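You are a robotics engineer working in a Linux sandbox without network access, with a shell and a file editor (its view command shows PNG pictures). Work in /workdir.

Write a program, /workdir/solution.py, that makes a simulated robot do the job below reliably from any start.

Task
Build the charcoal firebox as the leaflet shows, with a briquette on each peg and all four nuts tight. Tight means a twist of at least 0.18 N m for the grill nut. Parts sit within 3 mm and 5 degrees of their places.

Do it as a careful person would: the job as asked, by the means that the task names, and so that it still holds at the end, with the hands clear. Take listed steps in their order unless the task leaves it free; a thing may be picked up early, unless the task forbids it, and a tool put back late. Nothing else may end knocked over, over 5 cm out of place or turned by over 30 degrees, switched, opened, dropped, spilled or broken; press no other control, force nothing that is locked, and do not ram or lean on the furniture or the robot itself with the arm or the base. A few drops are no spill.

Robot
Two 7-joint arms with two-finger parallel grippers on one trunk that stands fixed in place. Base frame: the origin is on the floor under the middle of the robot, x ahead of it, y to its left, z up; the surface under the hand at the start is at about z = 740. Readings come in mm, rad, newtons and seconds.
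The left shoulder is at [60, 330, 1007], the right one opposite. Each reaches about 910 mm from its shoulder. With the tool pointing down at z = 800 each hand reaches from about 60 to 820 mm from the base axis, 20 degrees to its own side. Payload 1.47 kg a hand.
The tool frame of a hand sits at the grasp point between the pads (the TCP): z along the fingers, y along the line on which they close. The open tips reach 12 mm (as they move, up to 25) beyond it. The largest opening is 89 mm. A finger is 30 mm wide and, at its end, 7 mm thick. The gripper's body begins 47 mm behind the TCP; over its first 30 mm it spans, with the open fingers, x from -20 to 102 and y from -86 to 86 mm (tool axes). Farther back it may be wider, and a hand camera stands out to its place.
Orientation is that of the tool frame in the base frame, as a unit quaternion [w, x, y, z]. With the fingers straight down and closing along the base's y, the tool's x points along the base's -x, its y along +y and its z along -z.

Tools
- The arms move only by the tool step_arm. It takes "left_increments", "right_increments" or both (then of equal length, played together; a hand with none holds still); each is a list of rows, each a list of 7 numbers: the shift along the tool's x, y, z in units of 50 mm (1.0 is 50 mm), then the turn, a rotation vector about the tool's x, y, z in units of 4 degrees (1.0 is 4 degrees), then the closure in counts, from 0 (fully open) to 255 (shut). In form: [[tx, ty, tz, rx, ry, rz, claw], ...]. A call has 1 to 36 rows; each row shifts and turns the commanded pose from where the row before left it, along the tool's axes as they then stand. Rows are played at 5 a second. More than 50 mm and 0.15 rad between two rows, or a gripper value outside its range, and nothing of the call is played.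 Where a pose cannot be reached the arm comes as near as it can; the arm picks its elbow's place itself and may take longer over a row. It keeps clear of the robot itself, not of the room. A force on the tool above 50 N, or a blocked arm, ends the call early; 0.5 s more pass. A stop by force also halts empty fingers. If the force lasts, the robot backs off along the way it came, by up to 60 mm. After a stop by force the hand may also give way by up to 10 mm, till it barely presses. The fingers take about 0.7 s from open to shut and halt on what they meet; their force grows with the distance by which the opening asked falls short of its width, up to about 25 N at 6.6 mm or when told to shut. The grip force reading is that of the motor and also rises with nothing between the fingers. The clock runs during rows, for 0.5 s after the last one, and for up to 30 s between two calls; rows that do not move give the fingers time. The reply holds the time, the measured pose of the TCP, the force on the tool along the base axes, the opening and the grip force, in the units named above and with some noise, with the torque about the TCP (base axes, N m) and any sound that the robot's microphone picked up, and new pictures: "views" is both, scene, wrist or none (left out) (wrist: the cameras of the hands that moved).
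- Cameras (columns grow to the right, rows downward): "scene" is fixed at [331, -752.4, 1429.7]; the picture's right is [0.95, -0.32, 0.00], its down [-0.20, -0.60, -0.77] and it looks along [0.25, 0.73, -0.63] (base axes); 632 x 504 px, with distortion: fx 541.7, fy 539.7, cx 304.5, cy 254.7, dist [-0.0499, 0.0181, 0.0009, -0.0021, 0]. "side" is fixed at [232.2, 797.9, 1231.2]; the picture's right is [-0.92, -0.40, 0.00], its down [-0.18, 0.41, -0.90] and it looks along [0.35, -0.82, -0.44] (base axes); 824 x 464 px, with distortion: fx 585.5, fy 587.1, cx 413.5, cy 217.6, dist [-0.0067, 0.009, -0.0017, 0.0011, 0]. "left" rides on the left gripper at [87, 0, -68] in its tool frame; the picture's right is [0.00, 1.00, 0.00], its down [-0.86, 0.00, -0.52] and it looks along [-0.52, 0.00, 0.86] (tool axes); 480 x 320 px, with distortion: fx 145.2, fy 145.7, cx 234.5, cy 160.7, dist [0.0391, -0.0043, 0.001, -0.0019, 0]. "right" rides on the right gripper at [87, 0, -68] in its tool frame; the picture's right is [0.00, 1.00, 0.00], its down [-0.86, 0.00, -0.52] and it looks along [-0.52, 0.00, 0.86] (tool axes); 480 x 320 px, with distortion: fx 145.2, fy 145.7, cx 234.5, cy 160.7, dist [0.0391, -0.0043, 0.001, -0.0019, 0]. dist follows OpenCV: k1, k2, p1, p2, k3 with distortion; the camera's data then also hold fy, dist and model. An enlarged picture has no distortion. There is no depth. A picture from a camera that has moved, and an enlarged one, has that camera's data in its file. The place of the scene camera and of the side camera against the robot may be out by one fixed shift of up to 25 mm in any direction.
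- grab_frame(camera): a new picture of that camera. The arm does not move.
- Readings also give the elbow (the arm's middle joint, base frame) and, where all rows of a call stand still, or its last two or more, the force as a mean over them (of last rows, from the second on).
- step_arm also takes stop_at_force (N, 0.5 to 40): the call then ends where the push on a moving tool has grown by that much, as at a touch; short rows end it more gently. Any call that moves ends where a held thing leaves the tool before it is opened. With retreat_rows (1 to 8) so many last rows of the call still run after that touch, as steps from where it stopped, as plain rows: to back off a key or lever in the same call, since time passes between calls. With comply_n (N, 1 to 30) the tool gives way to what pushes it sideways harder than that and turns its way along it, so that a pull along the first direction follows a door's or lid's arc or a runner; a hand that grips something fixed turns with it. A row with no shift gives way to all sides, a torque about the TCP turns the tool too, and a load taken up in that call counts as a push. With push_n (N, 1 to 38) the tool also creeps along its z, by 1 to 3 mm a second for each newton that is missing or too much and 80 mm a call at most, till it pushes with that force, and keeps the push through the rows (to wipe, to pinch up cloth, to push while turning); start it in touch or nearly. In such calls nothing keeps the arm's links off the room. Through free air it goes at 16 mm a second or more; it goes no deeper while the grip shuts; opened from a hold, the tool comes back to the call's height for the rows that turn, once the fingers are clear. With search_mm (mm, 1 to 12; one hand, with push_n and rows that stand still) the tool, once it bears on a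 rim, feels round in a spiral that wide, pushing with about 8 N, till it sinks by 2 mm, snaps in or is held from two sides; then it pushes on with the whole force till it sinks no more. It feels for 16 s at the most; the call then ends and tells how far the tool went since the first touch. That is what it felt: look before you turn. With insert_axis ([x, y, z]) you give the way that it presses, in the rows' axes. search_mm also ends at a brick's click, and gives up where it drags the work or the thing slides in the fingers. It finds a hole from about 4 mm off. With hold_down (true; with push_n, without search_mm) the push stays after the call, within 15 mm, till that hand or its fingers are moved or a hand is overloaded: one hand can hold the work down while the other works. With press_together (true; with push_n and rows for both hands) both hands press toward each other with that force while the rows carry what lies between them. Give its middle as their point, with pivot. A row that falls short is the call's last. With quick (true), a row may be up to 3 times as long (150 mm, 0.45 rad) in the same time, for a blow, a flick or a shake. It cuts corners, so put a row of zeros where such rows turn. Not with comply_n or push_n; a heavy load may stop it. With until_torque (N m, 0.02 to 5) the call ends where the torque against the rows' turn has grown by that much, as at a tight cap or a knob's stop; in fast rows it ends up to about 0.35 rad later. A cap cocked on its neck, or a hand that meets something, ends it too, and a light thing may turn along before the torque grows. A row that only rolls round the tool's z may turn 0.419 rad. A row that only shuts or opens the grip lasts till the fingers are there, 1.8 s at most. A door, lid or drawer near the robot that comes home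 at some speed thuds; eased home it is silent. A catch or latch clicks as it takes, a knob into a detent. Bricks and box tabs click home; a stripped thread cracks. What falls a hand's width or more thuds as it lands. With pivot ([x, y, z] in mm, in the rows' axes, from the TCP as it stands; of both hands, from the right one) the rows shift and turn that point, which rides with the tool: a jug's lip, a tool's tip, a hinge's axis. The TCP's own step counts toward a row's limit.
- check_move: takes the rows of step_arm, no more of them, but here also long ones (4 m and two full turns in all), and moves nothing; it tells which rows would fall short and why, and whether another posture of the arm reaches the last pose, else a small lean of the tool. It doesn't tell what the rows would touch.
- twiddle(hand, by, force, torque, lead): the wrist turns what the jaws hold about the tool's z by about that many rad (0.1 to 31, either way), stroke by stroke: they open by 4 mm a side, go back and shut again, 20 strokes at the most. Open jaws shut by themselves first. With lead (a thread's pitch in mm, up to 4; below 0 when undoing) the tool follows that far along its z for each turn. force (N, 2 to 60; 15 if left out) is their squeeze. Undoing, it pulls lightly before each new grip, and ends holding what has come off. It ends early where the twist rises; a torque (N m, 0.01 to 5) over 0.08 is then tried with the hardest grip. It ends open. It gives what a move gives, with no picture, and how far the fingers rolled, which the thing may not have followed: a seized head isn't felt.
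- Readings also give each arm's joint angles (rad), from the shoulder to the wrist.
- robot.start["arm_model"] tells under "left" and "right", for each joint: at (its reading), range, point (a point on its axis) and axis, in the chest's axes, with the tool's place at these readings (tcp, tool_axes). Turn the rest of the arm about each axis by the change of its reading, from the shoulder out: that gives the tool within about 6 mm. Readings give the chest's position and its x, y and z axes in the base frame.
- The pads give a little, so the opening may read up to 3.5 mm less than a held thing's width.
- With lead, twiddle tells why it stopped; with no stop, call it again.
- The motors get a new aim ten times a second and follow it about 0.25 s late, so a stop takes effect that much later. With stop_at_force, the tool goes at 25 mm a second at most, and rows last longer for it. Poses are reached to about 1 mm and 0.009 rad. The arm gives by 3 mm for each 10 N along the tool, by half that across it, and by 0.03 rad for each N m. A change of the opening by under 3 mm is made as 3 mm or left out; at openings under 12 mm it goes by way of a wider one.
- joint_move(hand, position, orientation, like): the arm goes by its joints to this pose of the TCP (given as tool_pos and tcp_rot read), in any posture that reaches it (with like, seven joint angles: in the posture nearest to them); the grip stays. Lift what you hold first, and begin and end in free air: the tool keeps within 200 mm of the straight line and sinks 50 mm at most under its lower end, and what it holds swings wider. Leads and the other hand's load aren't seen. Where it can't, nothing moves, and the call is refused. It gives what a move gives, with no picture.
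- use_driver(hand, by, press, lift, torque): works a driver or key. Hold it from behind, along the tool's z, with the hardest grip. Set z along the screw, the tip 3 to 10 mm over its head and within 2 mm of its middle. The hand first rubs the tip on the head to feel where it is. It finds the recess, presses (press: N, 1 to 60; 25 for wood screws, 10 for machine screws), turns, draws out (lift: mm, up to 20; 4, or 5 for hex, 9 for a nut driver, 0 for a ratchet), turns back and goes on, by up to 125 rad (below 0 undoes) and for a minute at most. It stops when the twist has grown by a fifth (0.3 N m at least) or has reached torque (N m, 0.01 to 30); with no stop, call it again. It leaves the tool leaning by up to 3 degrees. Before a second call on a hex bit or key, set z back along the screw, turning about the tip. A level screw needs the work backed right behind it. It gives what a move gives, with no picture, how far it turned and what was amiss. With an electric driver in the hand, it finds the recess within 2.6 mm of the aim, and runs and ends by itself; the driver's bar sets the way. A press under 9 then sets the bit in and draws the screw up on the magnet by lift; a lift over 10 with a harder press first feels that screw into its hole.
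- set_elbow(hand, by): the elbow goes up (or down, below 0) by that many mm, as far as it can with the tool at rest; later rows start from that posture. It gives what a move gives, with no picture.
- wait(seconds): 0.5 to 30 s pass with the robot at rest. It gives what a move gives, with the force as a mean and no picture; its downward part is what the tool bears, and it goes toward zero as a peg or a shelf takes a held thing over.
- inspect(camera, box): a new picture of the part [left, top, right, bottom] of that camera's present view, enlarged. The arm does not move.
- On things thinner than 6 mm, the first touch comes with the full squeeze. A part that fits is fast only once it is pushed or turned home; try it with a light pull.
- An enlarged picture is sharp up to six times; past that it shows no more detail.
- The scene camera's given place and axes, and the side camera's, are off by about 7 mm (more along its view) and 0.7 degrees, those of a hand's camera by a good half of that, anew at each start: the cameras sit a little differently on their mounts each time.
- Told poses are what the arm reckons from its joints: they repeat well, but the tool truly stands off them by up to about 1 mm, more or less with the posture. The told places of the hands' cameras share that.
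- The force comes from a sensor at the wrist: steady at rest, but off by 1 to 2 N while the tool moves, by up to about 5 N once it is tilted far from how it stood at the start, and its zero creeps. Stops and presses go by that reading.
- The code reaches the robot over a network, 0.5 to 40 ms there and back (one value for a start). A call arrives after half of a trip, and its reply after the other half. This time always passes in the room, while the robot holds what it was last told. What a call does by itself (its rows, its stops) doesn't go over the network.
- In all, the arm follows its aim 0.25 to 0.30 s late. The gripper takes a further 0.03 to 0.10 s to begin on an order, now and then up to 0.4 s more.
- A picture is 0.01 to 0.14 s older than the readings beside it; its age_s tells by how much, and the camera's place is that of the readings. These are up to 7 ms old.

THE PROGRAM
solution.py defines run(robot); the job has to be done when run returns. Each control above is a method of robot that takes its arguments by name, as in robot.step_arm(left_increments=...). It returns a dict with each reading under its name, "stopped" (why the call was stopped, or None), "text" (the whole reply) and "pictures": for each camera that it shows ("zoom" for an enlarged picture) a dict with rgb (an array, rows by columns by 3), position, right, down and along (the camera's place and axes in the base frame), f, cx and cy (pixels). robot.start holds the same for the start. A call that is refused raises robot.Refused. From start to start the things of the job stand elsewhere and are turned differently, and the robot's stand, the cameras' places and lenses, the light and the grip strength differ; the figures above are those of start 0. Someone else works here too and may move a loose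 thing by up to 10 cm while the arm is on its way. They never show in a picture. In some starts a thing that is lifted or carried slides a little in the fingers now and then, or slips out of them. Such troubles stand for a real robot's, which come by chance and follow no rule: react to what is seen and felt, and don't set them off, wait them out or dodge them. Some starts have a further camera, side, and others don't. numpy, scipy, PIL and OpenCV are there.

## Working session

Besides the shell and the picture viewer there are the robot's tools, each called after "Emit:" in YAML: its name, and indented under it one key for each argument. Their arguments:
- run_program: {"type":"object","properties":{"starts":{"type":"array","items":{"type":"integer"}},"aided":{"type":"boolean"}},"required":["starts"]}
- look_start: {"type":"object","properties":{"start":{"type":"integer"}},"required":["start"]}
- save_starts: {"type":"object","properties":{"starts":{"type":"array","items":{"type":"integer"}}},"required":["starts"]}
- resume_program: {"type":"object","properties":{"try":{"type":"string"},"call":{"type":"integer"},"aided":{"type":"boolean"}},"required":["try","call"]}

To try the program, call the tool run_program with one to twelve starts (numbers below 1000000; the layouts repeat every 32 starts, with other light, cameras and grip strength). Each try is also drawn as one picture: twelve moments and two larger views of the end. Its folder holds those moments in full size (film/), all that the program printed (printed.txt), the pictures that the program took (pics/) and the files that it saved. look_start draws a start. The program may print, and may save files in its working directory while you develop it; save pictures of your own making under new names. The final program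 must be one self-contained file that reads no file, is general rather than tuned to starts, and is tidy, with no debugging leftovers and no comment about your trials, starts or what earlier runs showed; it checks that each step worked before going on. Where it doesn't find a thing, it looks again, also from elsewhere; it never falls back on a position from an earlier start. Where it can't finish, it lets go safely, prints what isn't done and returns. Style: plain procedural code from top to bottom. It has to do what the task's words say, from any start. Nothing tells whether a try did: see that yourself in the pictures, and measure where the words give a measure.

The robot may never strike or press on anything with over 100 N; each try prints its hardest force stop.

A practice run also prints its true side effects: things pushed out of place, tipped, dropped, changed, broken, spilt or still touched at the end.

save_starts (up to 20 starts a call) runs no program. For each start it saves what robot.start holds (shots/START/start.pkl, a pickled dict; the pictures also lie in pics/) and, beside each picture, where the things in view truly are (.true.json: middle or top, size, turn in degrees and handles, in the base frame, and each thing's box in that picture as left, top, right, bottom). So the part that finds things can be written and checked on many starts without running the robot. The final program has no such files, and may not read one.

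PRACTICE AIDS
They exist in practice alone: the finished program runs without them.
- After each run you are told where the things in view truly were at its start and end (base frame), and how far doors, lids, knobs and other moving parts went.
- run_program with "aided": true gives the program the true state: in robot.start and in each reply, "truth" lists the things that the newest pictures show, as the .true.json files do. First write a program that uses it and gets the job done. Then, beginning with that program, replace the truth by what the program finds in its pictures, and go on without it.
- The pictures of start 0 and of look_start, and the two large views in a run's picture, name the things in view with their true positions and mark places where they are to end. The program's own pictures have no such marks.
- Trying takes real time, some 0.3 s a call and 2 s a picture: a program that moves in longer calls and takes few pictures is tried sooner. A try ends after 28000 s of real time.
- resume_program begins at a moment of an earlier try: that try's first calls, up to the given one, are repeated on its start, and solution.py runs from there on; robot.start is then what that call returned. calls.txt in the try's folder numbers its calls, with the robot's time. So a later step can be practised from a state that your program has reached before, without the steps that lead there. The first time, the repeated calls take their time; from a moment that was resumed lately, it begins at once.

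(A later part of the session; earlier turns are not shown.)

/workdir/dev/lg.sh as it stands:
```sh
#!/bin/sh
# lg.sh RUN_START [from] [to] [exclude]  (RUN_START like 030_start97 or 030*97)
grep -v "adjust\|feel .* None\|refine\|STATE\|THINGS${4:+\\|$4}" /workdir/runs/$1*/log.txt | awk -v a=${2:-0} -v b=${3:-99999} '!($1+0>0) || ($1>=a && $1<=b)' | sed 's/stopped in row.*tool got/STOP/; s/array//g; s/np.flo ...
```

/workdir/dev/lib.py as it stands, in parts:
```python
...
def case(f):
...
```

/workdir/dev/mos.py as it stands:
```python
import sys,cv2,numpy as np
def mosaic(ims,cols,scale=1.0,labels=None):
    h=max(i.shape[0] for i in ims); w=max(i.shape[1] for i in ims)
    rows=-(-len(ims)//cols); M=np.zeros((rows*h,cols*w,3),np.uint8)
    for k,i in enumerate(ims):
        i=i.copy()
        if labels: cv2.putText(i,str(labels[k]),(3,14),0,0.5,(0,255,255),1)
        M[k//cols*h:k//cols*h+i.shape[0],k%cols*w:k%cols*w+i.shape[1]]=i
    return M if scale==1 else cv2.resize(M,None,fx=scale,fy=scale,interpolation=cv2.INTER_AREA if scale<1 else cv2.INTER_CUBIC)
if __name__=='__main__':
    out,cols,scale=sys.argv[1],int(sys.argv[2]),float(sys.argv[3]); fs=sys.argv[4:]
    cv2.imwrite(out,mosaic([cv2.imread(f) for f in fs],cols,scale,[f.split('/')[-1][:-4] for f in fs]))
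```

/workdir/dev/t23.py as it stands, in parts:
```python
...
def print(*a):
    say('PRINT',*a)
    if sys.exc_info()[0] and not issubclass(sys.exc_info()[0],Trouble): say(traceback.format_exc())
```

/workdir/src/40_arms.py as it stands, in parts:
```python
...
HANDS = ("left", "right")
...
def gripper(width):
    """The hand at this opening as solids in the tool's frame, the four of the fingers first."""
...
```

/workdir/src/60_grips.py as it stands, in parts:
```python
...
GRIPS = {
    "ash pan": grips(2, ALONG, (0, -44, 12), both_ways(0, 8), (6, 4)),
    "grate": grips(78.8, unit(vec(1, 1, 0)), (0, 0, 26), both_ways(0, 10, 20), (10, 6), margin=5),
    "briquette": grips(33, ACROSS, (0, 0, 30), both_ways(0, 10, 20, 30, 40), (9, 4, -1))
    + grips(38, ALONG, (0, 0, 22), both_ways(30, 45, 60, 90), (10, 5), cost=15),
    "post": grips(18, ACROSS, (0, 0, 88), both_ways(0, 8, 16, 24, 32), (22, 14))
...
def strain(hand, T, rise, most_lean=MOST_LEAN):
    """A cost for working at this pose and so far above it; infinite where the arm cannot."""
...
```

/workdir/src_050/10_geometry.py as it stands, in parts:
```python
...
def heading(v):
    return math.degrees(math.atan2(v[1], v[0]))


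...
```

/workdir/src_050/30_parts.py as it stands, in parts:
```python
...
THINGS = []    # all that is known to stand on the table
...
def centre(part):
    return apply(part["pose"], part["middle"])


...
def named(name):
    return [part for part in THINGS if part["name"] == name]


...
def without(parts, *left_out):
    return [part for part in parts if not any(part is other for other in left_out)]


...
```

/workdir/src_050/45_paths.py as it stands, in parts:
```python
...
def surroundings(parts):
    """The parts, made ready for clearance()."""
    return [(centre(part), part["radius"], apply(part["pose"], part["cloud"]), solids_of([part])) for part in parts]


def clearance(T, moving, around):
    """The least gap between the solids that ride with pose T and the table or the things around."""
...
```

Emit:
run_program:
  starts: [120,121,123,124,126,128,129,131]

```text
start 120: the program ran to its end; ended at 889 s after 510 calls; force stops 0; side effects: none; picture: runs/052_start120/film.png
truly, at the start (base frame, mm): cast iron hearth middle [597.0, 59.0, 755.0], turned -82.0 degrees; corner post middle [630.0, 205.0, 810.0], turned -90.0 degrees; corner post middle [692.0, 205.0, 810.0], turned -90.0 degrees; corner post middle [754.0, 205.0, 810.0], turned -90.0 degrees; corner post middle [816.0, 205.0, 810.0], turned -90.0 degrees; side panel middle [722.0, 355.0, 792.0], turned -90.0 degrees; side panel middle [770.0, 355.0, 792.0], turned -90.0 degrees; side panel middle [818.0, 355.0, 792.0], turned -90.0 degrees; front panel middle [671.0, 355.0, 792.0], turned -90.0 degrees; draft slide middle [565.0, 332.0, 752.0], turned -171.0 degrees; ash pan middle [565.0, -98.0, 756.0], turned 12.0 degrees; fire grate middle [586.0,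 -255.0, 766.0], turned -93.0 degrees; hex briquette middle [576.0, -354.0, 765.0], turned -57.0 degrees; hex briquette middle [643.0, -363.0, 763.0], turned -6.0 degrees; hex briquette middle [717.0, -286.0, 768.0], turned 114.0 degrees; hex briquette middle [785.0, -256.0, 768.0], turned -21.0 degrees
truly, at the end (base frame, mm): cast iron hearth middle [550.0, 57.0, 755.0], turned -81.0 degrees; corner post middle [630.0, 205.0, 810.0], turned -90.0 degrees; corner post middle [692.0, 205.0, 810.0], turned -90.0 degrees; corner post middle [754.0, 205.0, 810.0], turned -90.0 degrees; corner post middle [816.0, 205.0, 810.0], turned -90.0 degrees; side panel middle [722.0, 355.0, 792.0], turned -90.0 degrees; side panel middle [770.0, 355.0, 792.0], turned -90.0 degrees; side panel middle [818.0, 355.0, 792.0], turned -90.0 degrees; front panel middle [671.0, 355.0, 792.0], turned -90.0 degrees; draft slide middle [543.0, -33.0, 767.0], turned -82.0 degrees; ash pan middle [566.0, -99.0, 756.0], turned 11.0 degrees; fire grate middle [586.0, -255.0, 766.0], turned -93.0 degrees; hex briquette middle [576.0, -355.0, 765.0], turned -57.0 degrees; hex briquette middle [643.0, -363.0, 763.0], turned -6.0 degrees; hex briquette middle [717.0, -286.0, 768.0], turned 114.0 degrees; hex briquette middle [785.0, -256.0, 768.0], turned -21.0 degrees
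nu:1 nu:1 nu:1 nu:1 nu:1 nu:1 nu:3 nu:3 sl:1 sl:1 sl:FAIL

start 121: the program ran to its end; ended at 879 s after 446 calls; force stops 0; side effects: none; picture: runs/052_start121/film.png
truly, at the start (base frame, mm): cast iron hearth middle [615.0, 48.0, 755.0], turned -176.0 degrees; corner post middle [580.0, 205.0, 810.0], turned -90.0 degrees; corner post middle [642.0, 205.0, 810.0], turned -90.0 degrees; corner post middle [704.0, 205.0, 810.0], turned -90.0 degrees; corner post middle [766.0, 205.0, 810.0], turned -90.0 degrees; side panel middle [671.0, 355.0, 792.0], turned -90.0 degrees; side panel middle [719.0, 355.0, 792.0], turned -90.0 degrees; side panel middle [767.0, 355.0, 792.0], turned -90.0 degrees; front panel middle [621.0, 355.0, 792.0], turned -90.0 degrees; draft slide middle [465.0, 406.0, 747.0], turned -151.0 degrees; ash pan middle [507.0, -103.0, 756.0], turned -89.0 degrees; fire grate middle [495.0, -271.0, 766.0], turned 180.0 degrees; hex briquette middle [728.0, -260.0, 768.0], turned -23.0 degrees; hex briquette middle [589.0, -273.0, 768.0], turned 23.0 degrees; hex briquette middle [798.0, -370.0, 760.0], turned 94.0 degrees; hex briquette middle [666.0, -305.0, 768.0], turned 12.0 degrees
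truly, at the end (base frame, mm): cast iron hearth middle [556.0, 48.0, 755.0], turned -174.0 degrees; corner post middle [580.0, 205.0, 810.0], turned -90.0 degrees; corner post middle [642.0, 205.0, 810.0], turned -90.0 degrees; corner post middle [704.0, 205.0, 810.0], turned -90.0 degrees; corner post middle [766.0, 205.0, 810.0], turned -90.0 degrees; side panel middle [672.0, 355.0, 792.0], turned -90.0 degrees; side panel middle [720.0, 355.0, 792.0], turned -90.0 degrees; side panel middle [768.0, 355.0, 792.0], turned -90.0 degrees; front panel middle [621.0, 355.0, 792.0], turned -90.0 degrees; draft slide middle [511.0, 318.0, 752.0], turned -66.0 degrees; ash pan middle [507.0, -103.0, 756.0], turned -89.0 degrees; fire grate middle [495.0, -271.0, 766.0], turned 180.0 degrees; hex briquette middle [728.0, -260.0, 768.0], turned -23.0 degrees; hex briquette middle [589.0, -273.0, 768.0], turned 23.0 degrees; hex briquette middle [798.0, -370.0, 760.0], turned 94.0 degrees; hex briquette middle [666.0, -305.0, 768.0], turned 12.0 degrees
nu:1 nu:3 nu:1 nu:2 sl:2 sl:2 sl:1 sl:2 sl:3

start 123: the program ran to its end; ended at 915 s after 492 calls; force stops 0; side effects: none; picture: runs/052_start123/film.png
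truly, at the start (base frame, mm): cast iron hearth middle [533.0, -46.0, 755.0], turned 176.0 degrees; corner post middle [580.0, 105.0, 810.0], turned -90.0 degrees; corner post middle [642.0, 105.0, 810.0], turned -90.0 degrees; corner post middle [704.0, 105.0, 810.0], turned -90.0 degrees; corner post middle [766.0, 105.0, 810.0], turned -90.0 degrees; side panel middle [672.0, 255.0, 792.0], turned -90.0 degrees; side panel middle [720.0, 255.0, 792.0], turned -90.0 degrees; side panel middle [768.0, 255.0, 792.0], turned -90.0 degrees; front panel middle [621.0, 255.0, 792.0], turned -90.0 degrees; draft slide middle [566.0, 368.0, 746.0], turned 42.0 degrees; ash pan middle [492.0, -195.0, 756.0], turned 78.0 degrees; fire grate middle [513.0, -322.0, 766.0], turned -94.0 degrees; hex briquette middle [497.0, -477.0, 756.0], turned 161.0 degrees; hex briquette middle [631.0, -463.0, 765.0], turned 125.0 degrees; hex briquette middle [658.0, -414.0, 768.0], turned 11.0 degrees; hex briquette middle [876.0, -415.0, 760.0], turned 113.0 degrees
truly, at the end (base frame, mm): cast iron hearth middle [533.0, -46.0, 755.0], turned 176.0 degrees; corner post middle [580.0, 105.0, 810.0], turned -90.0 degrees; corner post middle [642.0, 105.0, 810.0], turned -90.0 degrees; corner post middle [704.0, 105.0, 810.0], turned -90.0 degrees; corner post middle [766.0, 105.0, 810.0], turned -90.0 degrees; side panel middle [672.0, 255.0, 792.0], turned -90.0 degrees; side panel middle [720.0, 255.0, 792.0], turned -90.0 degrees; side panel middle [768.0, 255.0, 792.0], turned -90.0 degrees; front panel middle [621.0, 255.0, 792.0], turned -90.0 degrees; draft slide middle [428.0, -236.0, 750.0], turned 44.0 degrees; ash pan middle [492.0, -195.0, 756.0], turned 78.0 degrees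; fire grate middle [513.0, -322.0, 766.0], turned -94.0 degrees; hex briquette middle [497.0, -477.0, 756.0], turned 161.0 degrees; hex briquette middle [631.0, -463.0, 765.0], turned 125.0 degrees; hex briquette middle [658.0, -414.0, 768.0], turned 11.0 degrees; hex briquette middle [876.0, -415.0, 760.0], turned 113.0 degrees
nu:1 nu:6 nu:3 nu:1 nu:3 sl:2 sl:FAIL

start 124: the program ran to its end; ended at 826 s after 406 calls; force stops 0; side effects: none; picture: runs/052_start124/film.png
truly, at the start (base frame, mm): cast iron hearth middle [696.0, -2.0, 755.0], turned -88.0 degrees; corner post middle [630.0, 155.0, 810.0], turned -90.0 degrees; corner post middle [692.0, 155.0, 810.0], turned -90.0 degrees; corner post middle [754.0, 155.0, 810.0], turned -90.0 degrees; corner post middle [816.0, 155.0, 810.0], turned -90.0 degrees; side panel middle [722.0, 305.0, 792.0], turned -90.0 degrees; side panel middle [770.0, 305.0, 792.0], turned -90.0 degrees; side panel middle [817.0, 305.0, 792.0], turned -90.0 degrees; front panel middle [671.0, 305.0, 792.0], turned -90.0 degrees; draft slide middle [641.0, 456.0, 744.0], turned -25.0 degrees; ash pan middle [587.0, -155.0, 756.0], turned -90.0 degrees; fire grate middle [529.0, -280.0, 763.0], turned 119.0 degrees; hex briquette middle [652.0, -367.0, 768.0], turned 82.0 degrees; hex briquette middle [868.0, -305.0, 756.0], turned -63.0 degrees; hex briquette middle [772.0, -363.0, 768.0], turned 143.0 degrees; hex briquette middle [747.0, -427.0, 760.0], turned -53.0 degrees
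truly, at the end (base frame, mm): cast iron hearth middle [561.0, -11.0, 755.0], turned -84.0 degrees; corner post middle [630.0, 155.0, 810.0], turned -90.0 degrees; corner post middle [692.0, 155.0, 810.0], turned -90.0 degrees; corner post middle [754.0, 155.0, 810.0], turned -90.0 degrees; corner post middle [816.0, 155.0, 810.0], turned -90.0 degrees; side panel middle [722.0, 305.0, 792.0], turned -90.0 degrees; side panel middle [770.0, 305.0, 792.0], turned -90.0 degrees; side panel middle [818.0, 305.0, 792.0], turned -90.0 degrees; front panel middle [671.0, 305.0, 792.0], turned -90.0 degrees; draft slide middle [641.0, 456.0, 744.0], turned -25.0 degrees; ash pan middle [587.0, -155.0, 756.0], turned -90.0 degrees; fire grate middle [529.0, -280.0, 763.0], turned 119.0 degrees; hex briquette middle [652.0, -367.0, 768.0], turned 82.0 degrees; hex briquette middle [868.0, -305.0, 756.0], turned -63.0 degrees; hex briquette middle [772.0, -363.0, 768.0], turned 143.0 degrees; hex briquette middle [747.0, -427.0, 760.0], turned -53.0 degrees
nu:1 nu:1 nu:1 nu:2 nu:3 nu:1 nu:7

start 126: the program ran to its end; ended at 755 s after 445 calls; force stops 0; side effects: none; picture: runs/052_start126/film.png
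truly, at the start (base frame, mm): cast iron hearth middle [542.0, 74.0, 755.0], turned 169.0 degrees; corner post middle [580.0, 205.0, 810.0], turned -90.0 degrees; corner post middle [642.0, 205.0, 810.0], turned -90.0 degrees; corner post middle [704.0, 205.0, 810.0], turned -90.0 degrees; corner post middle [766.0, 205.0, 810.0], turned -90.0 degrees; side panel middle [671.0, 355.0, 792.0], turned -90.0 degrees; side panel middle [719.0, 355.0, 792.0], turned -90.0 degrees; side panel middle [767.0, 355.0, 792.0], turned -90.0 degrees; front panel middle [621.0, 355.0, 792.0], turned -90.0 degrees; draft slide middle [422.0, 435.0, 744.0], turned -36.0 degrees; ash pan middle [480.0, -95.0, 756.0], turned -91.0 degrees; fire grate middle [533.0, -234.0, 766.0], turned -179.0 degrees; hex briquette middle [490.0, -377.0, 760.0], turned -79.0 degrees; hex briquette middle [580.0, -313.0, 768.0], turned -88.0 degrees; hex briquette middle [693.0, -315.0, 768.0], turned -23.0 degrees; hex briquette middle [755.0, -281.0, 768.0], turned 48.0 degrees
truly, at the end (base frame, mm): cast iron hearth middle [542.0, 74.0, 755.0], turned 169.0 degrees; corner post middle [580.0, 205.0, 810.0], turned -90.0 degrees; corner post middle [642.0, 205.0, 810.0], turned -90.0 degrees; corner post middle [704.0, 205.0, 810.0], turned -90.0 degrees; corner post middle [766.0, 205.0, 810.0], turned -90.0 degrees; side panel middle [671.0, 355.0, 792.0], turned -90.0 degrees; side panel middle [719.0, 355.0, 792.0], turned -90.0 degrees; side panel middle [767.0, 355.0, 792.0], turned -90.0 degrees; front panel middle [621.0, 355.0, 792.0], turned -90.0 degrees; draft slide middle [490.0, 63.0, 779.0], turned 42.0 degrees; ash pan middle [480.0, -95.0, 756.0], turned -91.0 degrees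; fire grate middle [533.0, -234.0, 766.0], turned -179.0 degrees; hex briquette middle [490.0, -377.0, 760.0], turned -79.0 degrees; hex briquette middle [580.0, -313.0, 768.0], turned -88.0 degrees; hex briquette middle [693.0, -315.0, 768.0], turned -23.0 degrees; hex briquette middle [755.0, -281.0, 768.0], turned 48.0 degrees
nu:1 nu:1 nu:1 nu:1 nu:3 nu:1 nu:2 sl:1 sl:1 sl:2 sl:1 sl:1

start 128: the program ran to its end; ended at 847 s after 485 calls; force stops 0; side effects: none; picture: runs/052_start128/film.png
truly, at the start (base frame, mm): cast iron hearth middle [638.0, 14.0, 755.0], turned 178.0 degrees; corner post middle [580.0, 155.0, 810.0], turned -90.0 degrees; corner post middle [642.0, 155.0, 810.0], turned -90.0 degrees; corner post middle [704.0, 155.0, 810.0], turned -90.0 degrees; corner post middle [766.0, 155.0, 810.0], turned -90.0 degrees; side panel middle [672.0, 305.0, 792.0], turned -90.0 degrees; side panel middle [720.0, 305.0, 792.0], turned -90.0 degrees; side panel middle [767.0, 305.0, 792.0], turned -90.0 degrees; front panel middle [621.0, 305.0, 792.0], turned -90.0 degrees; draft slide middle [417.0, 290.0, 744.0], turned 28.0 degrees; ash pan middle [501.0, -136.0, 756.0], turned -84.0 degrees; fire grate middle [539.0, -289.0, 766.0], turned -94.0 degrees; hex briquette middle [483.0, -385.0, 768.0], turned 53.0 degrees; hex briquette middle [590.0, -388.0, 768.0], turned -94.0 degrees; hex briquette middle [735.0, -402.0, 768.0], turned 142.0 degrees; hex briquette middle [629.0, -326.0, 768.0], turned 108.0 degrees
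truly, at the end (base frame, mm): cast iron hearth middle [589.0, 17.0, 755.0], turned 179.0 degrees; corner post middle [580.0, 155.0, 810.0], turned -90.0 degrees; corner post middle [642.0, 155.0, 810.0], turned -90.0 degrees; corner post middle [704.0, 155.0, 810.0], turned -90.0 degrees; corner post middle [766.0, 155.0, 810.0], turned -90.0 degrees; side panel middle [672.0, 305.0, 792.0], turned -90.0 degrees; side panel middle [720.0, 305.0, 792.0], turned -90.0 degrees; side panel middle [768.0, 305.0, 792.0], turned -90.0 degrees; front panel middle [621.0, 305.0, 792.0], turned -90.0 degrees; draft slide middle [593.0, -154.0, 757.0], turned 53.0 degrees; ash pan middle [504.0, -137.0, 756.0], turned -89.0 degrees; fire grate middle [539.0, -289.0, 766.0], turned -94.0 degrees; hex briquette middle [483.0, -385.0, 768.0], turned 53.0 degrees; hex briquette middle [590.0, -388.0, 768.0], turned -94.0 degrees; hex briquette middle [735.0, -402.0, 768.0], turned 142.0 degrees; hex briquette middle [629.0, -326.0, 768.0], turned 108.0 degrees
nu:1 nu:1 nu:1 nu:1 nu:1 nu:1 nu:4 sl:1 sl:2 sl:1 sl:1 sl:2

start 129: the program ran to its end; ended at 783 s after 235 calls; force stops 0; side effects: none; picture: runs/052_start129/film.png
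truly, at the start (base frame, mm): cast iron hearth middle [592.0, 101.0, 755.0], turned -100.0 degrees; corner post middle [580.0, 255.0, 810.0], turned -90.0 degrees; corner post middle [642.0, 255.0, 810.0], turned -90.0 degrees; corner post middle [704.0, 255.0, 810.0], turned -90.0 degrees; corner post middle [766.0, 255.0, 810.0], turned -90.0 degrees; side panel middle [672.0, 405.0, 792.0], turned -90.0 degrees; side panel middle [720.0, 405.0, 792.0], turned -90.0 degrees; side panel middle [768.0, 405.0, 792.0], turned -90.0 degrees; front panel middle [621.0, 405.0, 792.0], turned -90.0 degrees; draft slide middle [505.0, 329.0, 752.0], turned 28.0 degrees; ash pan middle [521.0, -54.0, 756.0], turned -90.0 degrees; fire grate middle [521.0, -175.0, 766.0], turned -90.0 degrees; hex briquette middle [555.0, -327.0, 760.0], turned 151.0 degrees; hex briquette middle [714.0, -326.0, 760.0], turned 37.0 degrees; hex briquette middle [783.0, -186.0, 764.0], turned -7.0 degrees; hex briquette middle [803.0, -302.0, 760.0], turned 116.0 degrees
truly, at the end (base frame, mm): cast iron hearth middle [534.0, 108.0, 755.0], turned -100.0 degrees; corner post middle [580.0, 255.0, 810.0], turned -90.0 degrees; corner post middle [642.0, 255.0, 810.0], turned -90.0 degrees; corner post middle [704.0, 255.0, 810.0], turned -90.0 degrees; corner post middle [766.0, 255.0, 810.0], turned -90.0 degrees; side panel middle [672.0, 405.0, 792.0], turned -90.0 degrees; side panel middle [720.0, 405.0, 792.0], turned -90.0 degrees; side panel middle [768.0, 405.0, 792.0], turned -90.0 degrees; front panel middle [621.0, 405.0, 792.0], turned -90.0 degrees; draft slide middle [373.0, 216.0, 744.0], turned 96.0 degrees; ash pan middle [521.0, -54.0, 756.0], turned -90.0 degrees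; fire grate middle [521.0, -175.0, 766.0], turned -90.0 degrees; hex briquette middle [555.0, -327.0, 760.0], turned 151.0 degrees; hex briquette middle [714.0, -326.0, 760.0], turned 37.0 degrees; hex briquette middle [783.0, -185.0, 764.0], turned -7.0 degrees; hex briquette middle [803.0, -302.0, 760.0], turned 116.0 degrees
nu:1 nu:FAIL sl:1 sl:1

start 131: the program ran to its end; ended at 1008 s after 596 calls; force stops 1, the hardest at 68 N; side effects: none; picture: runs/052_start131/film.png
truly, at the start (base frame, mm): cast iron hearth middle [626.0, 120.0, 755.0], turned -83.0 degrees; corner post middle [580.0, 255.0, 810.0], turned -90.0 degrees; corner post middle [642.0, 255.0, 810.0], turned -90.0 degrees; corner post middle [704.0, 255.0, 810.0], turned -90.0 degrees; corner post middle [766.0, 255.0, 810.0], turned -90.0 degrees; side panel middle [671.0, 405.0, 792.0], turned -90.0 degrees; side panel middle [719.0, 405.0, 792.0], turned -90.0 degrees; side panel middle [767.0, 405.0, 792.0], turned -90.0 degrees; front panel middle [621.0, 405.0, 792.0], turned -90.0 degrees; draft slide middle [540.0, 350.0, 752.0], turned -65.0 degrees; ash pan middle [520.0, -41.0, 756.0], turned 173.0 degrees; fire grate middle [476.0, -178.0, 763.0], turned 150.0 degrees; hex briquette middle [576.0, -200.0, 768.0], turned 89.0 degrees; hex briquette middle [653.0, -238.0, 768.0], turned 34.0 degrees; hex briquette middle [699.0, -310.0, 764.0], turned 178.0 degrees; hex briquette middle [735.0, -211.0, 768.0], turned -67.0 degrees
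truly, at the end (base frame, mm): cast iron hearth middle [532.0, 115.0, 755.0], turned -82.0 degrees; corner post middle [580.0, 255.0, 810.0], turned -91.0 degrees; corner post middle [642.0, 255.0, 810.0], turned -90.0 degrees; corner post middle [704.0, 255.0, 810.0], turned -90.0 degrees; corner post middle [766.0, 255.0, 810.0], turned -90.0 degrees; side panel middle [672.0, 405.0, 792.0], turned -90.0 degrees; side panel middle [720.0, 405.0, 792.0], turned -90.0 degrees; side panel middle [768.0, 405.0, 792.0], turned -90.0 degrees; front panel middle [621.0, 405.0, 792.0], turned -90.0 degrees; draft slide middle [360.0, 285.0, 749.0], turned 90.0 degrees; ash pan middle [520.0, -41.0, 756.0], turned 173.0 degrees; fire grate middle [476.0, -178.0, 763.0], turned 150.0 degrees; hex briquette middle [576.0, -200.0, 768.0], turned 89.0 degrees; hex briquette middle [653.0, -238.0, 768.0], turned 34.0 degrees; hex briquette middle [699.0, -310.0, 764.0], turned 178.0 degrees; hex briquette middle [735.0, -211.0, 768.0], turned -67.0 degrees
nu:1 nu:1 nu:2 nu:1 nu:1 nu:1 nu:2 nu:1 sl:1 sl:1 sl:2 sl:FAIL
```

```bash
cd /workdir; grep -n "STOPPED\|Traceback" runs/052_start*/log.txt | cut -c1-220 | head; grep "drag" runs/052_start*/log.txt | cut -c1-160 | head -40; grep -h "PRINT" runs/052_start*/log.txt | sed 's/.*PRINT//' | sort | uniq -c | sort -rn | head -30
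```

```text
runs/052_start131/log.txt:152: 103  175.8 STOPPED step_arm stopped in row 6 (left hand): the held thing left the tool; the commanded pose is now the measured one
runs/052_start131/log.txt:535: 455  709.6 STOPPED step_arm stopped in row 2 (left hand): the force on the tool passed its limit at 68 N (the readings are from after the stop); the commanded pose is now the measured one
runs/052_start120/log.txt: 435  713.6 drag right [542.4 -27.9 796.7] tilt 0.0 yaw -150.0 [-92. -77.   0.]
runs/052_start120/log.txt: 445  745.5 dragged [-90.1 -76.4 -31.9] [1.9 1.3 4.2]
runs/052_start120/log.txt: 491  838.2 drag right [544.9 -33.  798.2] tilt 0.0 yaw -150.0 [-92. -77.   0.]
runs/052_start120/log.txt: 497  861.7 dragged [-90.8 -78.4 -32.6] [ 0.6 -0.3  0.7]
runs/052_start121/log.txt:  93  201.3 drag right [583.1 -40.3 779.2] tilt 0.0 yaw -170.0 [45.  0.  0.]
runs/052_start121/log.txt:  99  246.5 dragged [45.7  0.7 -1. ] [-2.1 -0.5  5.5]
runs/052_start121/log.txt: 104  282.1 drag right [628.9 -49.  778.4] tilt 40.0 yaw -170.0 [75. 27.  0.]
runs/052_start121/log.txt: 111  329.5 dragged [73.6 28.2 -2.8] [-0.4 -0.2  4.5]
runs/052_start121/log.txt: 400  794.9 drag right [479.8  32.5 792.9] tilt 0.0 yaw -140.0 [-80.   0.   0.]
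runs/052_start121/log.txt: 409  822.0 dragged [-81.4   1.1 -19.7] [ 0.1 -0.1 -0.2]
runs/052_start123/log.txt: 368  611.7 drag left [ 429.8 -236.4  785.5] tilt 0.0 yaw 130.0 [-69. -40.   0.]
runs/052_start123/log.txt: 378  642.2 dragged [-69.5 -40.3 -21.1] [1.8 3.  4.9]
runs/052_start123/log.txt: 396  688.1 drag left [ 427.6 -236.5  785.6] tilt 0.0 yaw 120.0 [-79.  14.   0.]
runs/052_start123/log.txt: 408  723.4 dragged [-79.6  15.5 -20.2] [0.  0.6 0.6]
runs/052_start123/log.txt: 453  823.4 drag left [ 427.2 -236.2  785.6] tilt 0.0 yaw 120.0 [-79.  14.   0.]
runs/052_start123/log.txt: 463  855.4 dragged [-78.4  13.  -19.9] [0.4 0.6 0.9]
runs/052_start124/log.txt: 279  485.9 drag right [ 645.1 -159.1  796.3] tilt 0.0 yaw -160.0 [ 60. 104.   0.]
runs/052_start124/log.txt: 285  521.0 dragged [ 60.7 105.2 -32.5] [-1.5 -1.4  4.6]
runs/052_start124/log.txt: 300  581.4 drag right [ 651.4 -151.2  795.8] tilt 0.0 yaw -160.0 [ -21. -118.    0.]
runs/052_start124/log.txt: 307  618.0 dragged [ -20.  -116.2  -23.8] [-0.2  5.4  5.3]
runs/052_start129/log.txt:  75  173.3 drag right [583.  -30.7 787.9] tilt 20.0 yaw -130.0 [61. 51.  0.]
runs/052_start129/log.txt:  81  218.9 dragged [ 61.1  51.7 -18.5] [-0.2  0.2  0.7]
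runs/052_start129/log.txt:  98  280.8 drag right [582.8 -30.4 788.3] tilt 20.0 yaw -130.0 [61. 51.  0.]
runs/052_start129/log.txt: 108  356.1 drag right [582.8 -30.5 788.2] tilt 20.0 yaw -130.0 [61. 51.  0.]
runs/052_start129/log.txt: 119  431.7 drag right [583.  -30.8 788.3] tilt 20.0 yaw -130.0 [61. 51.  0.]
runs/052_start129/log.txt: 141  516.9 drag right [582.7 -32.5 786.7] tilt 0.0 yaw -110.0 [51. 61.  0.]
runs/052_start129/log.txt: 147  562.0 dragged [ 52.8  61.5 -22.2] [-0.1  0.1  0.4]
runs/052_start129/log.txt: 167  626.4 drag right [582.9 -30.8 787.9] tilt 20.0 yaw -130.0 [61. 51.  0.]
runs/052_start129/log.txt: 174  672.5 dragged [ 61.2  53.6 -21.1] [-0.3  0.1  0.3]
     69  Looking again, as it was dropped.
     12  Looking again, as the nut is not where it was.
      8  Looking again, as the slide is not where it was.
      5  Trying again, as the right hand fell short of its goal.
      3  Trying again, as the fingers met something on their way down to the slide.
      3  Trying again, as the fingers met something on their way down to the nut.
      3  Looking again, as the slide is not under the hand.
      2  Trying again, as the fingers missed the slide.
      1  Trying again, as the fingers missed the nut.
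      1  Looking again, as the nut slipped out of the fingers.
```

```bash
cd /workdir; N=70 W=210 dev/lg.sh 052_start131 400 470 "way up\|there \|elbow\|reposture"; sed -n 448,458p runs/052_start131/calls.txt | cut -c1-160; awk '$1>=450 && $1<=457' runs/052_start131/log.txt | grep -v "STATE\|THINGS\|refine" | cut -c1-240
```

```text
 401 612.5 TEXT heard: thud
 402 614.0 DROP slide [459. 235. 871.]
 402 614.0 PRINT Looking again, as it was dropped.
 408 618.7 look around slide [459.48 234.91 870.52]
 408 618.7 near slide 0.25 [577.3 405.3 747.7] tilt 2.1 yaw -90.0
 408 618.7 near slide 0.24 [577.3 405.2 747.7] tilt 2.1 yaw 90.0
 408 618.7 find slide 0.69 0.69 [498.1 249.7 748.4] tilt 90.0 yaw -91.5
 408 618.7 RESULT slide True 1
 410 626.7 TEXT right hand out of reach, approached as far as the arm can: row 1
 411 631.7 off goal right [528.2 196.8 884.5] tilt 22.0 yaw -156.3 [529.1 194.5 882.6] tilt 21.6 yaw -156.5 [0.564, 0.955, 0.323, 0.941, 0.122, 1.237, 0.302]
 414 635.3 refit slide [0.68, 0.69, 0.68, 0.69, 0.69] [-0.7 0.1 0.2] [497.4 249.8 748.6] tilt 90.0 yaw -91.6
 414 635.3 plan slide right 114.3 24 [536.8 248.7 781.2] tilt 30.0 yaw 178.4 table [370.2 295.2 773.6] tilt 30.0 yaw -135.0
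 418 646.3 last look 0.58 [0.4 0.1]
 425 654.4 shut 14.0 14
 428 657.5 grip [ 0.7 0. -0.3] [-0.2 -0.5 0.4] 0.6
 432 663.4 grip [-0.8 0.1 -0.3] [ 0.1 4. -0.3] 0.54
 435 668.6 feel right STOP [ 0.4 -0.4 1.7] [ 0.8 1. -0.2]
 442 684.9 refit slide [0.76, 0.76, 0.67, 0.76, 0.76] [1.6 0.1 0.2] [344.3 267. 741.3] tilt 90.0 yaw -45.1
 442 684.9 plan slide left 47.8 24 [377.1 299.7 773.3] tilt 45.0 yaw -135.1 hearth [438.7 102. 818.3] tilt 45.0 yaw -172.2
 446 697.0 last look 0.69 [0.2 0. ]
 450 702.4 shut 14.0 14
 453 705.5 grip [0.7 0.1 5.8] [-0. 11.5 0.2] 0.79
 453 705.5 room 30.0 375
 453 705.5 READY slide [344.8 268.3 779.9] tilt 78.3 yaw -45.3
 454 708.7 off goal left [474.3 157.9 830.8] tilt 44.8 yaw -135.1 [486.7 155.2 850.6] tilt 35.9 yaw -135.9 [0.428, 0.398, -0.311, 1.927, 0.644, 1.309, 0.562]
 455 709.6 STOPPED step_arm stopped in row 2 (left hand): the force on the tool passed its limit at 68 N (the readings are from after the stop); the commanded pose is now the measured one
 456 711.1 DROP slide [479. 150. 817.]
 456 711.1 PRINT Looking again, as it was dropped.
 463 719.2 look around slide [479.48 149.77 817.02]
 463 719.2 near slide 0.0 [577.3 405.1 747.6] tilt 0.0 yaw -90.0
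 463 719.2 near slide 0.0 [577.3 405.1 747.6] tilt 0.0 yaw 90.0
 463 719.2 find slide 0.39 0.67 [480.8 173.5 776.4] tilt 80.0 yaw -48.5
 463 719.2 find slide 0.8 0.6 [460. 122. 771.4] tilt 89.0 yaw -48.4
 463 719.2 RESULT slide True 2
 467 741.8 refit slide [0.76, 0.71, 0.75, 0.68, 0.75] [ 0.2 -0.2 -0.5] [460.1 121.7 771.3] tilt 90.0 yaw -48.5
 467 741.8 plan slide left 94.4 24 [485.6 144.2 799.3] tilt 0.0 yaw 41.5 table [351. 285. 769.] tilt 0.0 yaw 180.0
448 701.2 s step_arm
449 702.4 s step_arm
450 704.6 s step_arm
451 705.5 s step_arm
452 705.5 s inspect
453 708.7 s step_arm
454 709.6 s step_arm
455 711.1 s wait
456 713.5 s step_arm
457 716.2 s step_arm
458 716.2 s inspect
 450  702.4 shut 14.0 14
 453  705.5 grip [0.7 0.1 5.8] [-0.  11.5  0.2] 0.79
 453  705.5 room 30.0 375
 453  705.5 READY slide [344.8 268.3 779.9] tilt 78.3 yaw -45.3
 454  708.7 off goal left [474.3 157.9 830.8] tilt 44.8 yaw -135.1 [486.7 155.2 850.6] tilt 35.9 yaw -135.9 [0.428, 0.398, -0.311, 1.927, 0.644, 1.309, 0.562]
 455  709.6 STOPPED step_arm stopped in row 2 (left hand): the force on the tool passed its limit at 68 N (the readings are from after the stop); the commanded pose is now the measured one
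 456  711.1 DROP slide [479. 150. 817.]
 456  711.1 PRINT Looking again, as it was dropped.
 457  713.5 feel left None [-1.2  3.5 -7.8] [-0.9  0.1  0.1]
```

```bash
cd /workdir; N=30 W=200 dev/lg.sh 052_start129 55 100 "way up\|there \|elbow\|reposture"; echo; N=25 W=200 dev/lg.sh 052_start120 415 460 "way up\|there \|elbow\|reposture"; echo;  N=25 W=200 dev/lg.sh 052_start123 350 400 "way up\|there \|elbow\|reposture"; ls runs/052_start129/*.jpg | sed -n 1,40p | xargs -n1 basename | tr '\n' ' '
```

```text
 56 118.4 shut 26.0 25.5
 59 121.6 grip [-0.1 0.3 -0.7] [ 0.1 -0. 0. ] 0.65
 59 121.6 room 30.0 137
 59 121.6 READY nut [354.3 233.9 790.4] tilt 0.3 yaw -109.8
 60 123.3 TEXT left hand out of reach, approached as far as the arm can: row 1
 62 126.7 TEXT heard: thud
 63 128.3 DROP nut [494. -98. 900.]
 63 128.3 PRINT Looking again, as it was dropped.
 64 132.1 off goal left [ 310. 510. 1010.] tilt 0.0 yaw 180.0 [ 308.7 509.3 1013.2] tilt 0.2 yaw 179.9 [0.211, -0.768, -0.623, 2.419, -0.428, 1.403, -0.192]
 67 136.1 TEXT right hand out of reach, approached as far as the arm can: row 1
 71 139.0 look around nut [494.33 -98.35 899.93]
 71 139.0 board board 0.59 [0.4 0.1]
 71 139.0 find nut 0.74 0.9 [587.9 -33.8 747.7] tilt 0.0 yaw 0.7
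 71 139.0 RESULT nut True 1
 75 173.3 refit nut [0.66, 0.65, 0.66, 0.65, 0.66] [-0.5 -0.6 0.1] [587.4 -34.4 747.8] tilt 0.5 yaw 0.1
 75 173.3 drag right [583. -30.7 787.9] tilt 20.0 yaw -130.0 [61. 51. 0.]
 80 213.5 feel right STOP [-0.3 1.1 2.1] [0. 0.3 1.1]
 81 218.9 dragged [ 61.1 51.7 -18.5] [-0.2 0.2 0.7]
 87 230.8 refit nut [0.07, 0.06, 0.07, 0.06, 0.16, 0.13, 0.21, 0.34, 0.17, 0.19, 0.23, 0.19, 0.17] [ -8.4 -14.5 10.8] [640.3 8.7 762.3] tilt 62.1 yaw -1.1
 87 230.8 PRINT Looking again, as the nut is not where it was.
 94 246.3 look around nut [648.66 17.02 754.75]
 94 246.3 board board 0.5 [0.6 0. ]
 94 246.3 find nut 0.73 0.96 [587.8 -34.5 747.6] tilt 0.0 yaw -1.0
 98 280.8 refit nut [0.64, 0.64, 0.64, 0.64, 0.64] [-0.6 0.5 0.5] [587.4 -34. 748.1] tilt 2.0 yaw 3.9
 98 280.8 drag right [582.8 -30.4 788.3] tilt 20.0 yaw -130.0 [61. 51. 0.]

 418 684.5 refit slide [0.31, 0.31, 0.29, 0.28, 0.39] [-9.2 -2.3 4.3] [546.3 -52.3 776.6] tilt 80.0 yaw -169.3
 418 684.5 plan slide left 40.6 78.0 [537.8 -7.4 795. ] tilt 35.0 yaw 100.7 hearth [498.9 49.4 820.2] tilt 45.0 yaw -171.4
 424 697.4 last look 0.36 [0.9 0.2]
 428 703.0 shut 49.9 64
 430 704.6 PRINT Trying again, as the fingers missed the slide.
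 435 713.6 refit slide [0.31, 0.3, 0.26, 0.19, 0.46] [ 1.5 -0.5 -10.8] [567.4 -22.1 767.8] tilt 84.1 yaw -76.8
 435 713.6 drag right [542.4 -27.9 796.7] tilt 0.0 yaw -150.0 [-92. -77. 0.]
 440 728.1 TEXT right hand out of reach, approached as far as the arm can: row 1
 444 738.0 feel right STOP [0. 0.2 5.4] [0.5 0.9 1.4]
 445 745.5 dragged [-90.1 -76.4 -31.9] [1.9 1.3 4.2]
 451 757.6 refit slide [0.17, 0.17, 0.14, 0.14, 0.21] [ 9.3 -11.3 2.6] [ 467.7 -115.2 740. ] tilt 0.0 yaw -81.8
 451 757.6 PRINT Looking again, as the slide is not where it was.
 455 767.1 TEXT right hand out of reach, approached as far as the arm can: row 1
 459 769.8 look around slide [ 450.47 -105.05 762.42]
 459 769.8 near slide 0.0 [627.6 354.7 747.6] tilt 0.0 yaw -90.1
 459 769.8 near slide 0.0 [627.6 354.7 747.6] tilt 0.0 yaw 89.9
 459 769.8 find slide 0.52 0.72 [552.3 -49.2 766.1] tilt 65.0 yaw -173.5
 460 773.4 TEXT left hand out of reach, approached as far as the arm can: row 1

 351 579.2 shut 64.1 64
 354 582.3 grip [-0.4 0. 0.8] [-0.2 2. 0. ] 0.72
 354 582.3 room 17.7 47
 354 582.3 READY slide [342.8 64.3 790.1] tilt 66.8 yaw 44.7
 357 587.3 DROP slide [ 464. -231. 808.]
 357 587.3 PRINT Looking again, as it was dropped.
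 363 594.5 look around slide [ 464.17 -230.67 808.1 ]
 363 594.5 board board 0.53 [0.6 0.1]
 363 594.5 near slide 0.0 [575.5 255.4 747.8] tilt 0.0 yaw -90.0
 363 594.5 near slide 0.0 [575.5 255.4 747.8] tilt 0.0 yaw 90.0
 363 594.5 find slide 0.83 0.99 [ 413.4 -216.3 756.7] tilt 85.9 yaw 59.0
 363 594.5 RESULT slide True 2
 366 608.2 TEXT right hand out of reach, approached as far as the arm can: row 1
 368 611.7 refit slide [0.75, 0.75, 0.75, 0.75, 0.32] [ 0.2 -0.2 -1.2] [ 413.5 -216.5 755.5] tilt 85.9 yaw 59.0
 368 611.7 drag left [ 429.8 -236.4 785.5] tilt 0.0 yaw 130.0 [-69. -40. 0.]
 369 619.2 TEXT right hand out of reach, approached as far as the arm can: row 1
 377 636.6 feel left STOP [ 0.7 -0.5 6.2] [0. 1. 1.6]
 378 642.2 dragged [-69.5 -40.3 -21.1] [1.8 3. 4.9]
 383 658.9 TEXT right hand out of reach, approached as far as the arm can: row 1
 385 662.3 refit slide [0.06, 0.06, 0.05, 0.04, 0.14] [12.9 8.2 14.5] [ 382. -268.2 739.9] tilt 1.2 yaw -89.3
 385 662.3 PRINT Looking again, as the slide is not where it was.
 392 672.2 look around slide [ 360.51 -276.44 750.27]
 392 672.2 near slide 0.0 [575.5 255.4 747.8] tilt 0.0 yaw -90.0
 392 672.2 near slide 0.0 [575.5 255.4 747.8] tilt 0.0 yaw 90.0
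 392 672.2 find slide 0.87 0.99 [ 408.5 -218.4 755.5] tilt 84.3 yaw 64.2
v0034_build.jpg v0043_firebox.jpg v0047_refit.jpg v0051_last.jpg v0059_grip.jpg v0075_refit.jpg v0087_refit.jpg v0098_refit.jpg v0108_refit.jpg v0119_refit.jpg v0137_firebox.jpg v0137_refit.jpg v0141_refit.jpg v0154_refit.jpg v0167_refit.jpg v0179_refit.jpg v0183_last.jpg v0190_grip.jpg v0211_refit.jpg v0217_last.jpg v0224_grip.jpg 
```

```bash
cd /workdir; cat dev/vv.py | head -30; python dev/vv.py 0.6 052_start129:75 052_start123:368 052_start120:435 052_start124:279 2>&1 | tail -3; ls runs/052_start131/*.jpg | tail -12 | xargs -n1 basename | tr '\n' ' '
```

```text
import cv2,glob,numpy as np,sys
sys.path.insert(0,'/workdir/dev')
from mos import mosaic
ims=[]
for a in sys.argv[2:]:
    run,n=a.split(':')
    for f in sorted(glob.glob('/workdir/runs/%s/v%04d_*.jpg'%(run,int(n)))):
        im=cv2.imread(f)
        for k in range(im.shape[1]//480):
            t=im[:,480*k:480*k+480].copy(); cv2.putText(t,run[-3:]+' '+f.split('/')[-1][:-4],(3,18),0,.65,(0,255,255),2); ims.append(cv2.resize(t,None,fx=float(sys.argv[1]),fy=float(sys.argv[1]),interpolation=cv2.INTER_AREA))
cv2.imwrite('/workdir/pics/a.png',mosaic(ims,int(1300/480/float(sys.argv[1]))))
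v0491_refit.jpg v0503_refit.jpg v0519_refit.jpg v0535_refit.jpg v0556_firebox.jpg v0556_refit.jpg v0562_refit.jpg v0568_last.jpg v0575_refit.jpg v0581_last.jpg v0588_refit.jpg v0594_last.jpg 
```

View /workdir/pics/a.png

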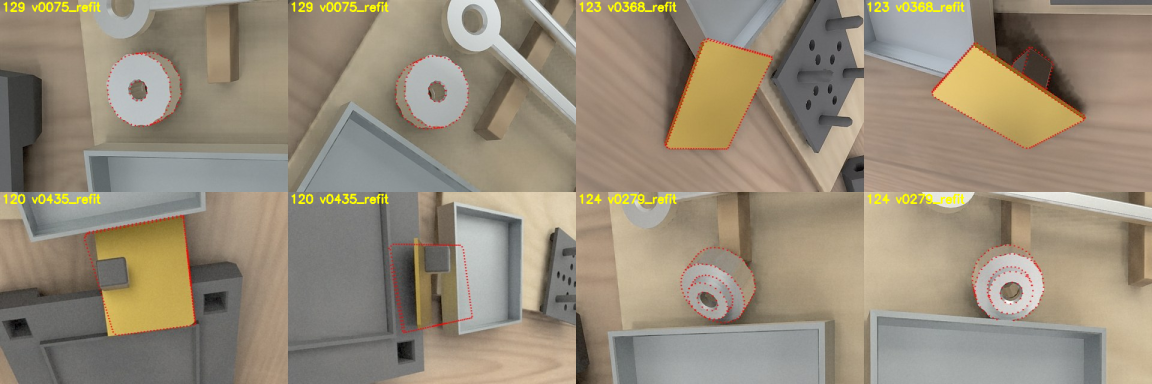

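```bash
cd /workdir; sed -n 1,60p dev/lib.py | grep -n "def \|^[A-Z]" | head -20; cat > /tmp/c.py <<'E'
import sys,time; sys.path.insert(0,'dev')
from lib import *
a=case('052_start129/case_0075*')
nut=min(named('nut'),key=lambda p:np.linalg.norm(centre(p)[:2]-(587,-34)))
print([ (t['name'],np.round(centre(t))) for t in THINGS if np.linalg.norm(centre(t)[:2]-centre(nut)[:2])<170])
around=surroundings(without(THINGS,nut))
way=GRIPS['nut'][0]
print(len(nut['alike']),way['margin'])
for S in nut['alike']:
    T=nut['pose']@S@way['taking']
    print(round(heading(T[:3,1])),[round(clearance(T,gripper(w),around),1) for w in (25.5,33.5,37.5)],[round(strain(h,T,45),1) for h in HANDS])
E
python /tmp/c.py
```

```text
6:def bright(rgb,g=0.6): return (255*(rgb[...,::-1]/255.)**g).astype(np.uint8)
7:def overlay(picture,parts,scale=1.0,label=None):
16:SHOWN=[]
17:def say(*a): print(*a)
18:def show(ims,cols=3,out='/workdir/pics/a.png',skip=()):
22:def fmt(T): return '%s tilt %.1f yaw %.1f'%(np.round(T[:3,3],1),angle_between(T[:3,2],UP),heading((turn(-swing(UP,T[:3,2]))@T[:3,:3])[:,0]))
23:LINK.update(left=vec(60,330,1007),right=vec(60,-330,1007))
24:NAMES={'cast iron hearth':'hearth','corner post':'post','draft slide':'slide','fire grate':'grate','hex briquette':'briquette'}
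25:def surveys(): return sorted(glob.glob('/workdir/runs/009_*/survey.pkl')+glob.glob('/workdir/runs/010_*/survey.pkl'))
26:def load(f):
33:def truthcal(D):
39:def ortho(pics,z=748,step=2.0,box=(230,1000,-620,760)):
47:    def persistent_load(self,i): return KINDS[i[0]][i[1]]
48:def keep(*a): pass
49:def case(f):
[('hearth', array([534., 108., 755.])), ('grill', array([673., -94., 762.])), ('board', array([ 619., -149.,  750.])), ('ash pan', array([520., -54., 756.])), ('grate', array([ 521., -175.,  766.])), ('nut', array([588., -34., 755.]))]
24 6
1 [np.float64(-2.3), np.float64(-2.7), np.float64(-3.3)] [5.8, 1.8]
16 [np.float64(-2.9), np.float64(-2.8), np.float64(-3.3)] [9.3, 2.3]
31 [np.float64(-2.3), np.float64(-2.6), np.float64(-3.4)] [inf, 2.7]
46 [np.float64(-2.0), np.float64(-2.7), np.float64(-3.3)] [inf, 3.2]
61 [np.float64(-2.6), np.float64(-2.5), np.float64(-1.0)] [inf, 4.9]
76 [np.float64(0.0), np.float64(0.0), np.float64(0.1)] [inf, 8.4]
91 [np.float64(2.0), np.float64(-1.8), np.float64(-3.7)] [10.3, inf]
106 [np.float64(0.3), np.float64(0.2), np.float64(-1.8)] [6.8, inf]
121 [np.float64(-3.1), np.float64(-3.0), np.float64(-2.5)] [3.4, inf]
136 [np.float64(-2.1), np.float64(-2.1), np.float64(-3.3)] [3.0, inf]
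151 [np.float64(-2.5), np.float64(-2.9), np.float64(-3.6)] [2.5, 11.2]
166 [np.float64(-2.9), np.float64(-2.4), np.float64(-2.9)] [2.1, 7.7]
-179 [np.float64(-2.3), np.float64(-2.7), np.float64(-3.3)] [1.6, 4.3]
-164 [np.float64(-2.9), np.float64(-2.8), np.float64(-3.3)] [1.2, 3.1]
-149 [np.float64(-2.3), np.float64(-2.6), np.float64(-3.4)] [0.7, 2.7]
-134 [np.float64(-2.0), np.float64(-2.7), np.float64(-3.3)] [0.3, 2.2]
-119 [np.float64(-2.6), np.float64(-2.5), np.float64(-1.0)] [0.2, 1.8]
-104 [np.float64(0.0), np.float64(0.0), np.float64(0.1)] [0.6, 1.3]
-89 [np.float64(2.0), np.float64(-1.8), np.float64(-3.7)] [1.1, 0.9]
-74 [np.float64(0.3), np.float64(0.2), np.float64(-1.8)] [1.5, 0.4]
-59 [np.float64(-3.1), np.float64(-3.0), np.float64(-2.5)] [2.0, 0.0]
-44 [np.float64(-2.1), np.float64(-2.1), np.float64(-3.3)] [2.4, 0.5]
-29 [np.float64(-2.5), np.float64(-2.9), np.float64(-3.6)] [2.9, 0.9]
-14 [np.float64(-2.9), np.float64(-2.4), np.float64(-2.9)] [3.3, 1.4]
```

```bash
cd /workdir; (grep -h "PRINT" runs/04[25]_start*/log.txt | sed 's/.*PRINT //'; cat runs/046_start*/printed.txt) | sort | uniq -c | sort -rn | head -50; grep -l "panel slipped" runs/0*/log.txt runs/046*/printed.txt
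```

```text
     33 The firebox is built and its four nuts are tight.
     23 Trying again, as a nut is not tight yet.
     12 Trying again, as no hand gets at the slide.
     10 Trying again, as no hand gets at the side panel.
      8 Trying again, as the right hand fell short of its goal.
      8 Trying again, as the left hand fell short of its goal.
      7 Looking again, as the side panel is not under the hand.
      5 Trying again, as no hand gets at the nut.
      5 Looking again, as the nut slipped out of the fingers.
      4 Looking again, as the side panel slipped out of the fingers.
      4 Looking again, as the nut is not under the hand.
      4 Looking again, as the briquette slipped out of the fingers.
      3 Looking again, as the slide slipped out of the fingers.
      3 Looking again, as the briquette is not under the hand.
      2 Not done: nut.
      2 Looking again, as the grate slipped out of the fingers.
      2 Looking again, as the front panel is not where it was.
      1 Trying again, as the fingers missed the side panel.
      1 Trying again, as a hand was stopped on its way (stopped in row 1 (right hand): the held thing left the tool; the commanded pose is now the measured one).
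      1 Not done: slide, grill, nut, nut, nut, nut.
      1 Looking again, as the slide is not where it was.
      1 Looking again, as the ash pan slipped out of the fingers.
runs/035_start112/log.txt
runs/041_start99/log.txt
runs/042_start122/log.txt
runs/042_start130/log.txt
runs/046_start155/printed.txt
```

```bash
cd /workdir; for s in 042_start122 042_start130; do n=$(grep "panel slipped" runs/$s/log.txt | awk '{print $1}' | tr '\n' ' '); echo "== $s $n"; for k in $n; do N=16 W=170 dev/lg.sh $s $((k-8)) $((k+22)) "way up\|there \|elbow\|reposture\|near \|TEXT\|board"; echo; done; done; cat runs/046_start155/printed.txt | uniq -c | head; grep -l "no hand gets at the side" runs/04[25]_start*/log.txt runs/046*/printed.txt
```

```text
== 042_start122 463 
 455 678.6 last look 0.57 [0.3 0.1]
 459 684.0 shut 2.1 2
 461 687.1 room 6.6 276
 462 688.5 STOPPED step_arm stopped in row 4 (left hand): the held thing left the tool; the commanded pose is now the measured one
 463 690.0 PRINT Looking again, as the side panel slipped out of the fingers.
 469 696.0 look around side panel [725.74 436.37 957.22]
 469 696.0 find side panel 0.8 0.91 [749.2 452.7 765.2] tilt 90.0 yaw -93.6
 473 708.8 refit side panel [0.79, 0.79, 0.79, 0.74, 0.79, 0.79, 0.54] [-0.4 0.1 0.2] [748.8 452.8 765.4] tilt 90.0 yaw -93.6
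 473 708.8 PRINT Trying again, as no hand gets at the side panel.
 477 715.1 refit side panel [0.79, 0.75, 0.79, 0.79, 0.79, 0.79, 0.55] [-0.1 -0.2 0. ] [748.7 452.6 765.4] tilt 89.9 yaw -93.5
 477 715.1 PRINT Trying again, as no hand gets at the side panel.
 481 721.5 refit side panel [0.79, 0.79, 0.79, 0.75, 0.79, 0.79, 0.55] [-0.1 0.3 0. ] [748.6 452.9 765.3] tilt 89.8 yaw -93.5
 481 721.5 PRINT Trying again, as no hand gets at the side panel.
 485 727.7 refit side panel [0.79, 0.79, 0.79, 0.73, 0.79, 0.79, 0.55] [-0. -0.2 0. ] [748.6 452.8 765.4] tilt 89.9 yaw -93.4
 485 727.7 PRINT Trying again, as no hand gets at the side panel.

== 042_start130 465 
 460 660.0 shut 1.9 2
 462 663.1 room 7.1 121
 464 669.5 STOPPED step_arm stopped in row 14 (left hand): the held thing left the tool; the commanded pose is now the measured one
 465 671.0 PRINT Looking again, as the side panel slipped out of the fingers.
 471 675.6 look around side panel [631.61 221.37 955.79]
 471 675.6 find side panel 0.82 0.91 [636.6 263.3 765.3] tilt 90.0 yaw 12.4
 475 689.0 refit side panel [0.83, 0.82, 0.82, 0.76, 0.82, 0.82, 0.54] [-0.3 -0.2 0.7] [636.3 263. 765.9] tilt 90.0 yaw 12.7
 475 689.0 plan side panel left 50.7 88.8 [655.5 222.2 773.9] tilt 0.3 yaw -167.6 air [655.5 222.2 773.9] tilt 0.3 yaw -167.6
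 479 694.6 last look 0.77 [0.8 0.3]
 484 705.3 shut 88.2 88
 487 708.4 grip [ 0.9 -0.2 0.6] [-0.2 0.2 -0.4] 0.73

      1 Looking again, as the briquette is not under the hand.
      2 Looking again, as the side panel slipped out of the fingers.
      1 Trying again, as a hand was stopped on its way (stopped in row 1 (right hand): the held thing left the tool; the commanded pose is now the measured one).
      1 Trying again, as the fingers missed the side panel.
      1 Looking again, as the slide slipped out of the fingers.
     12 Trying again, as no hand gets at the slide.
      1 Not done: slide, grill, nut, nut, nut, nut.
runs/042_start122/log.txt
```

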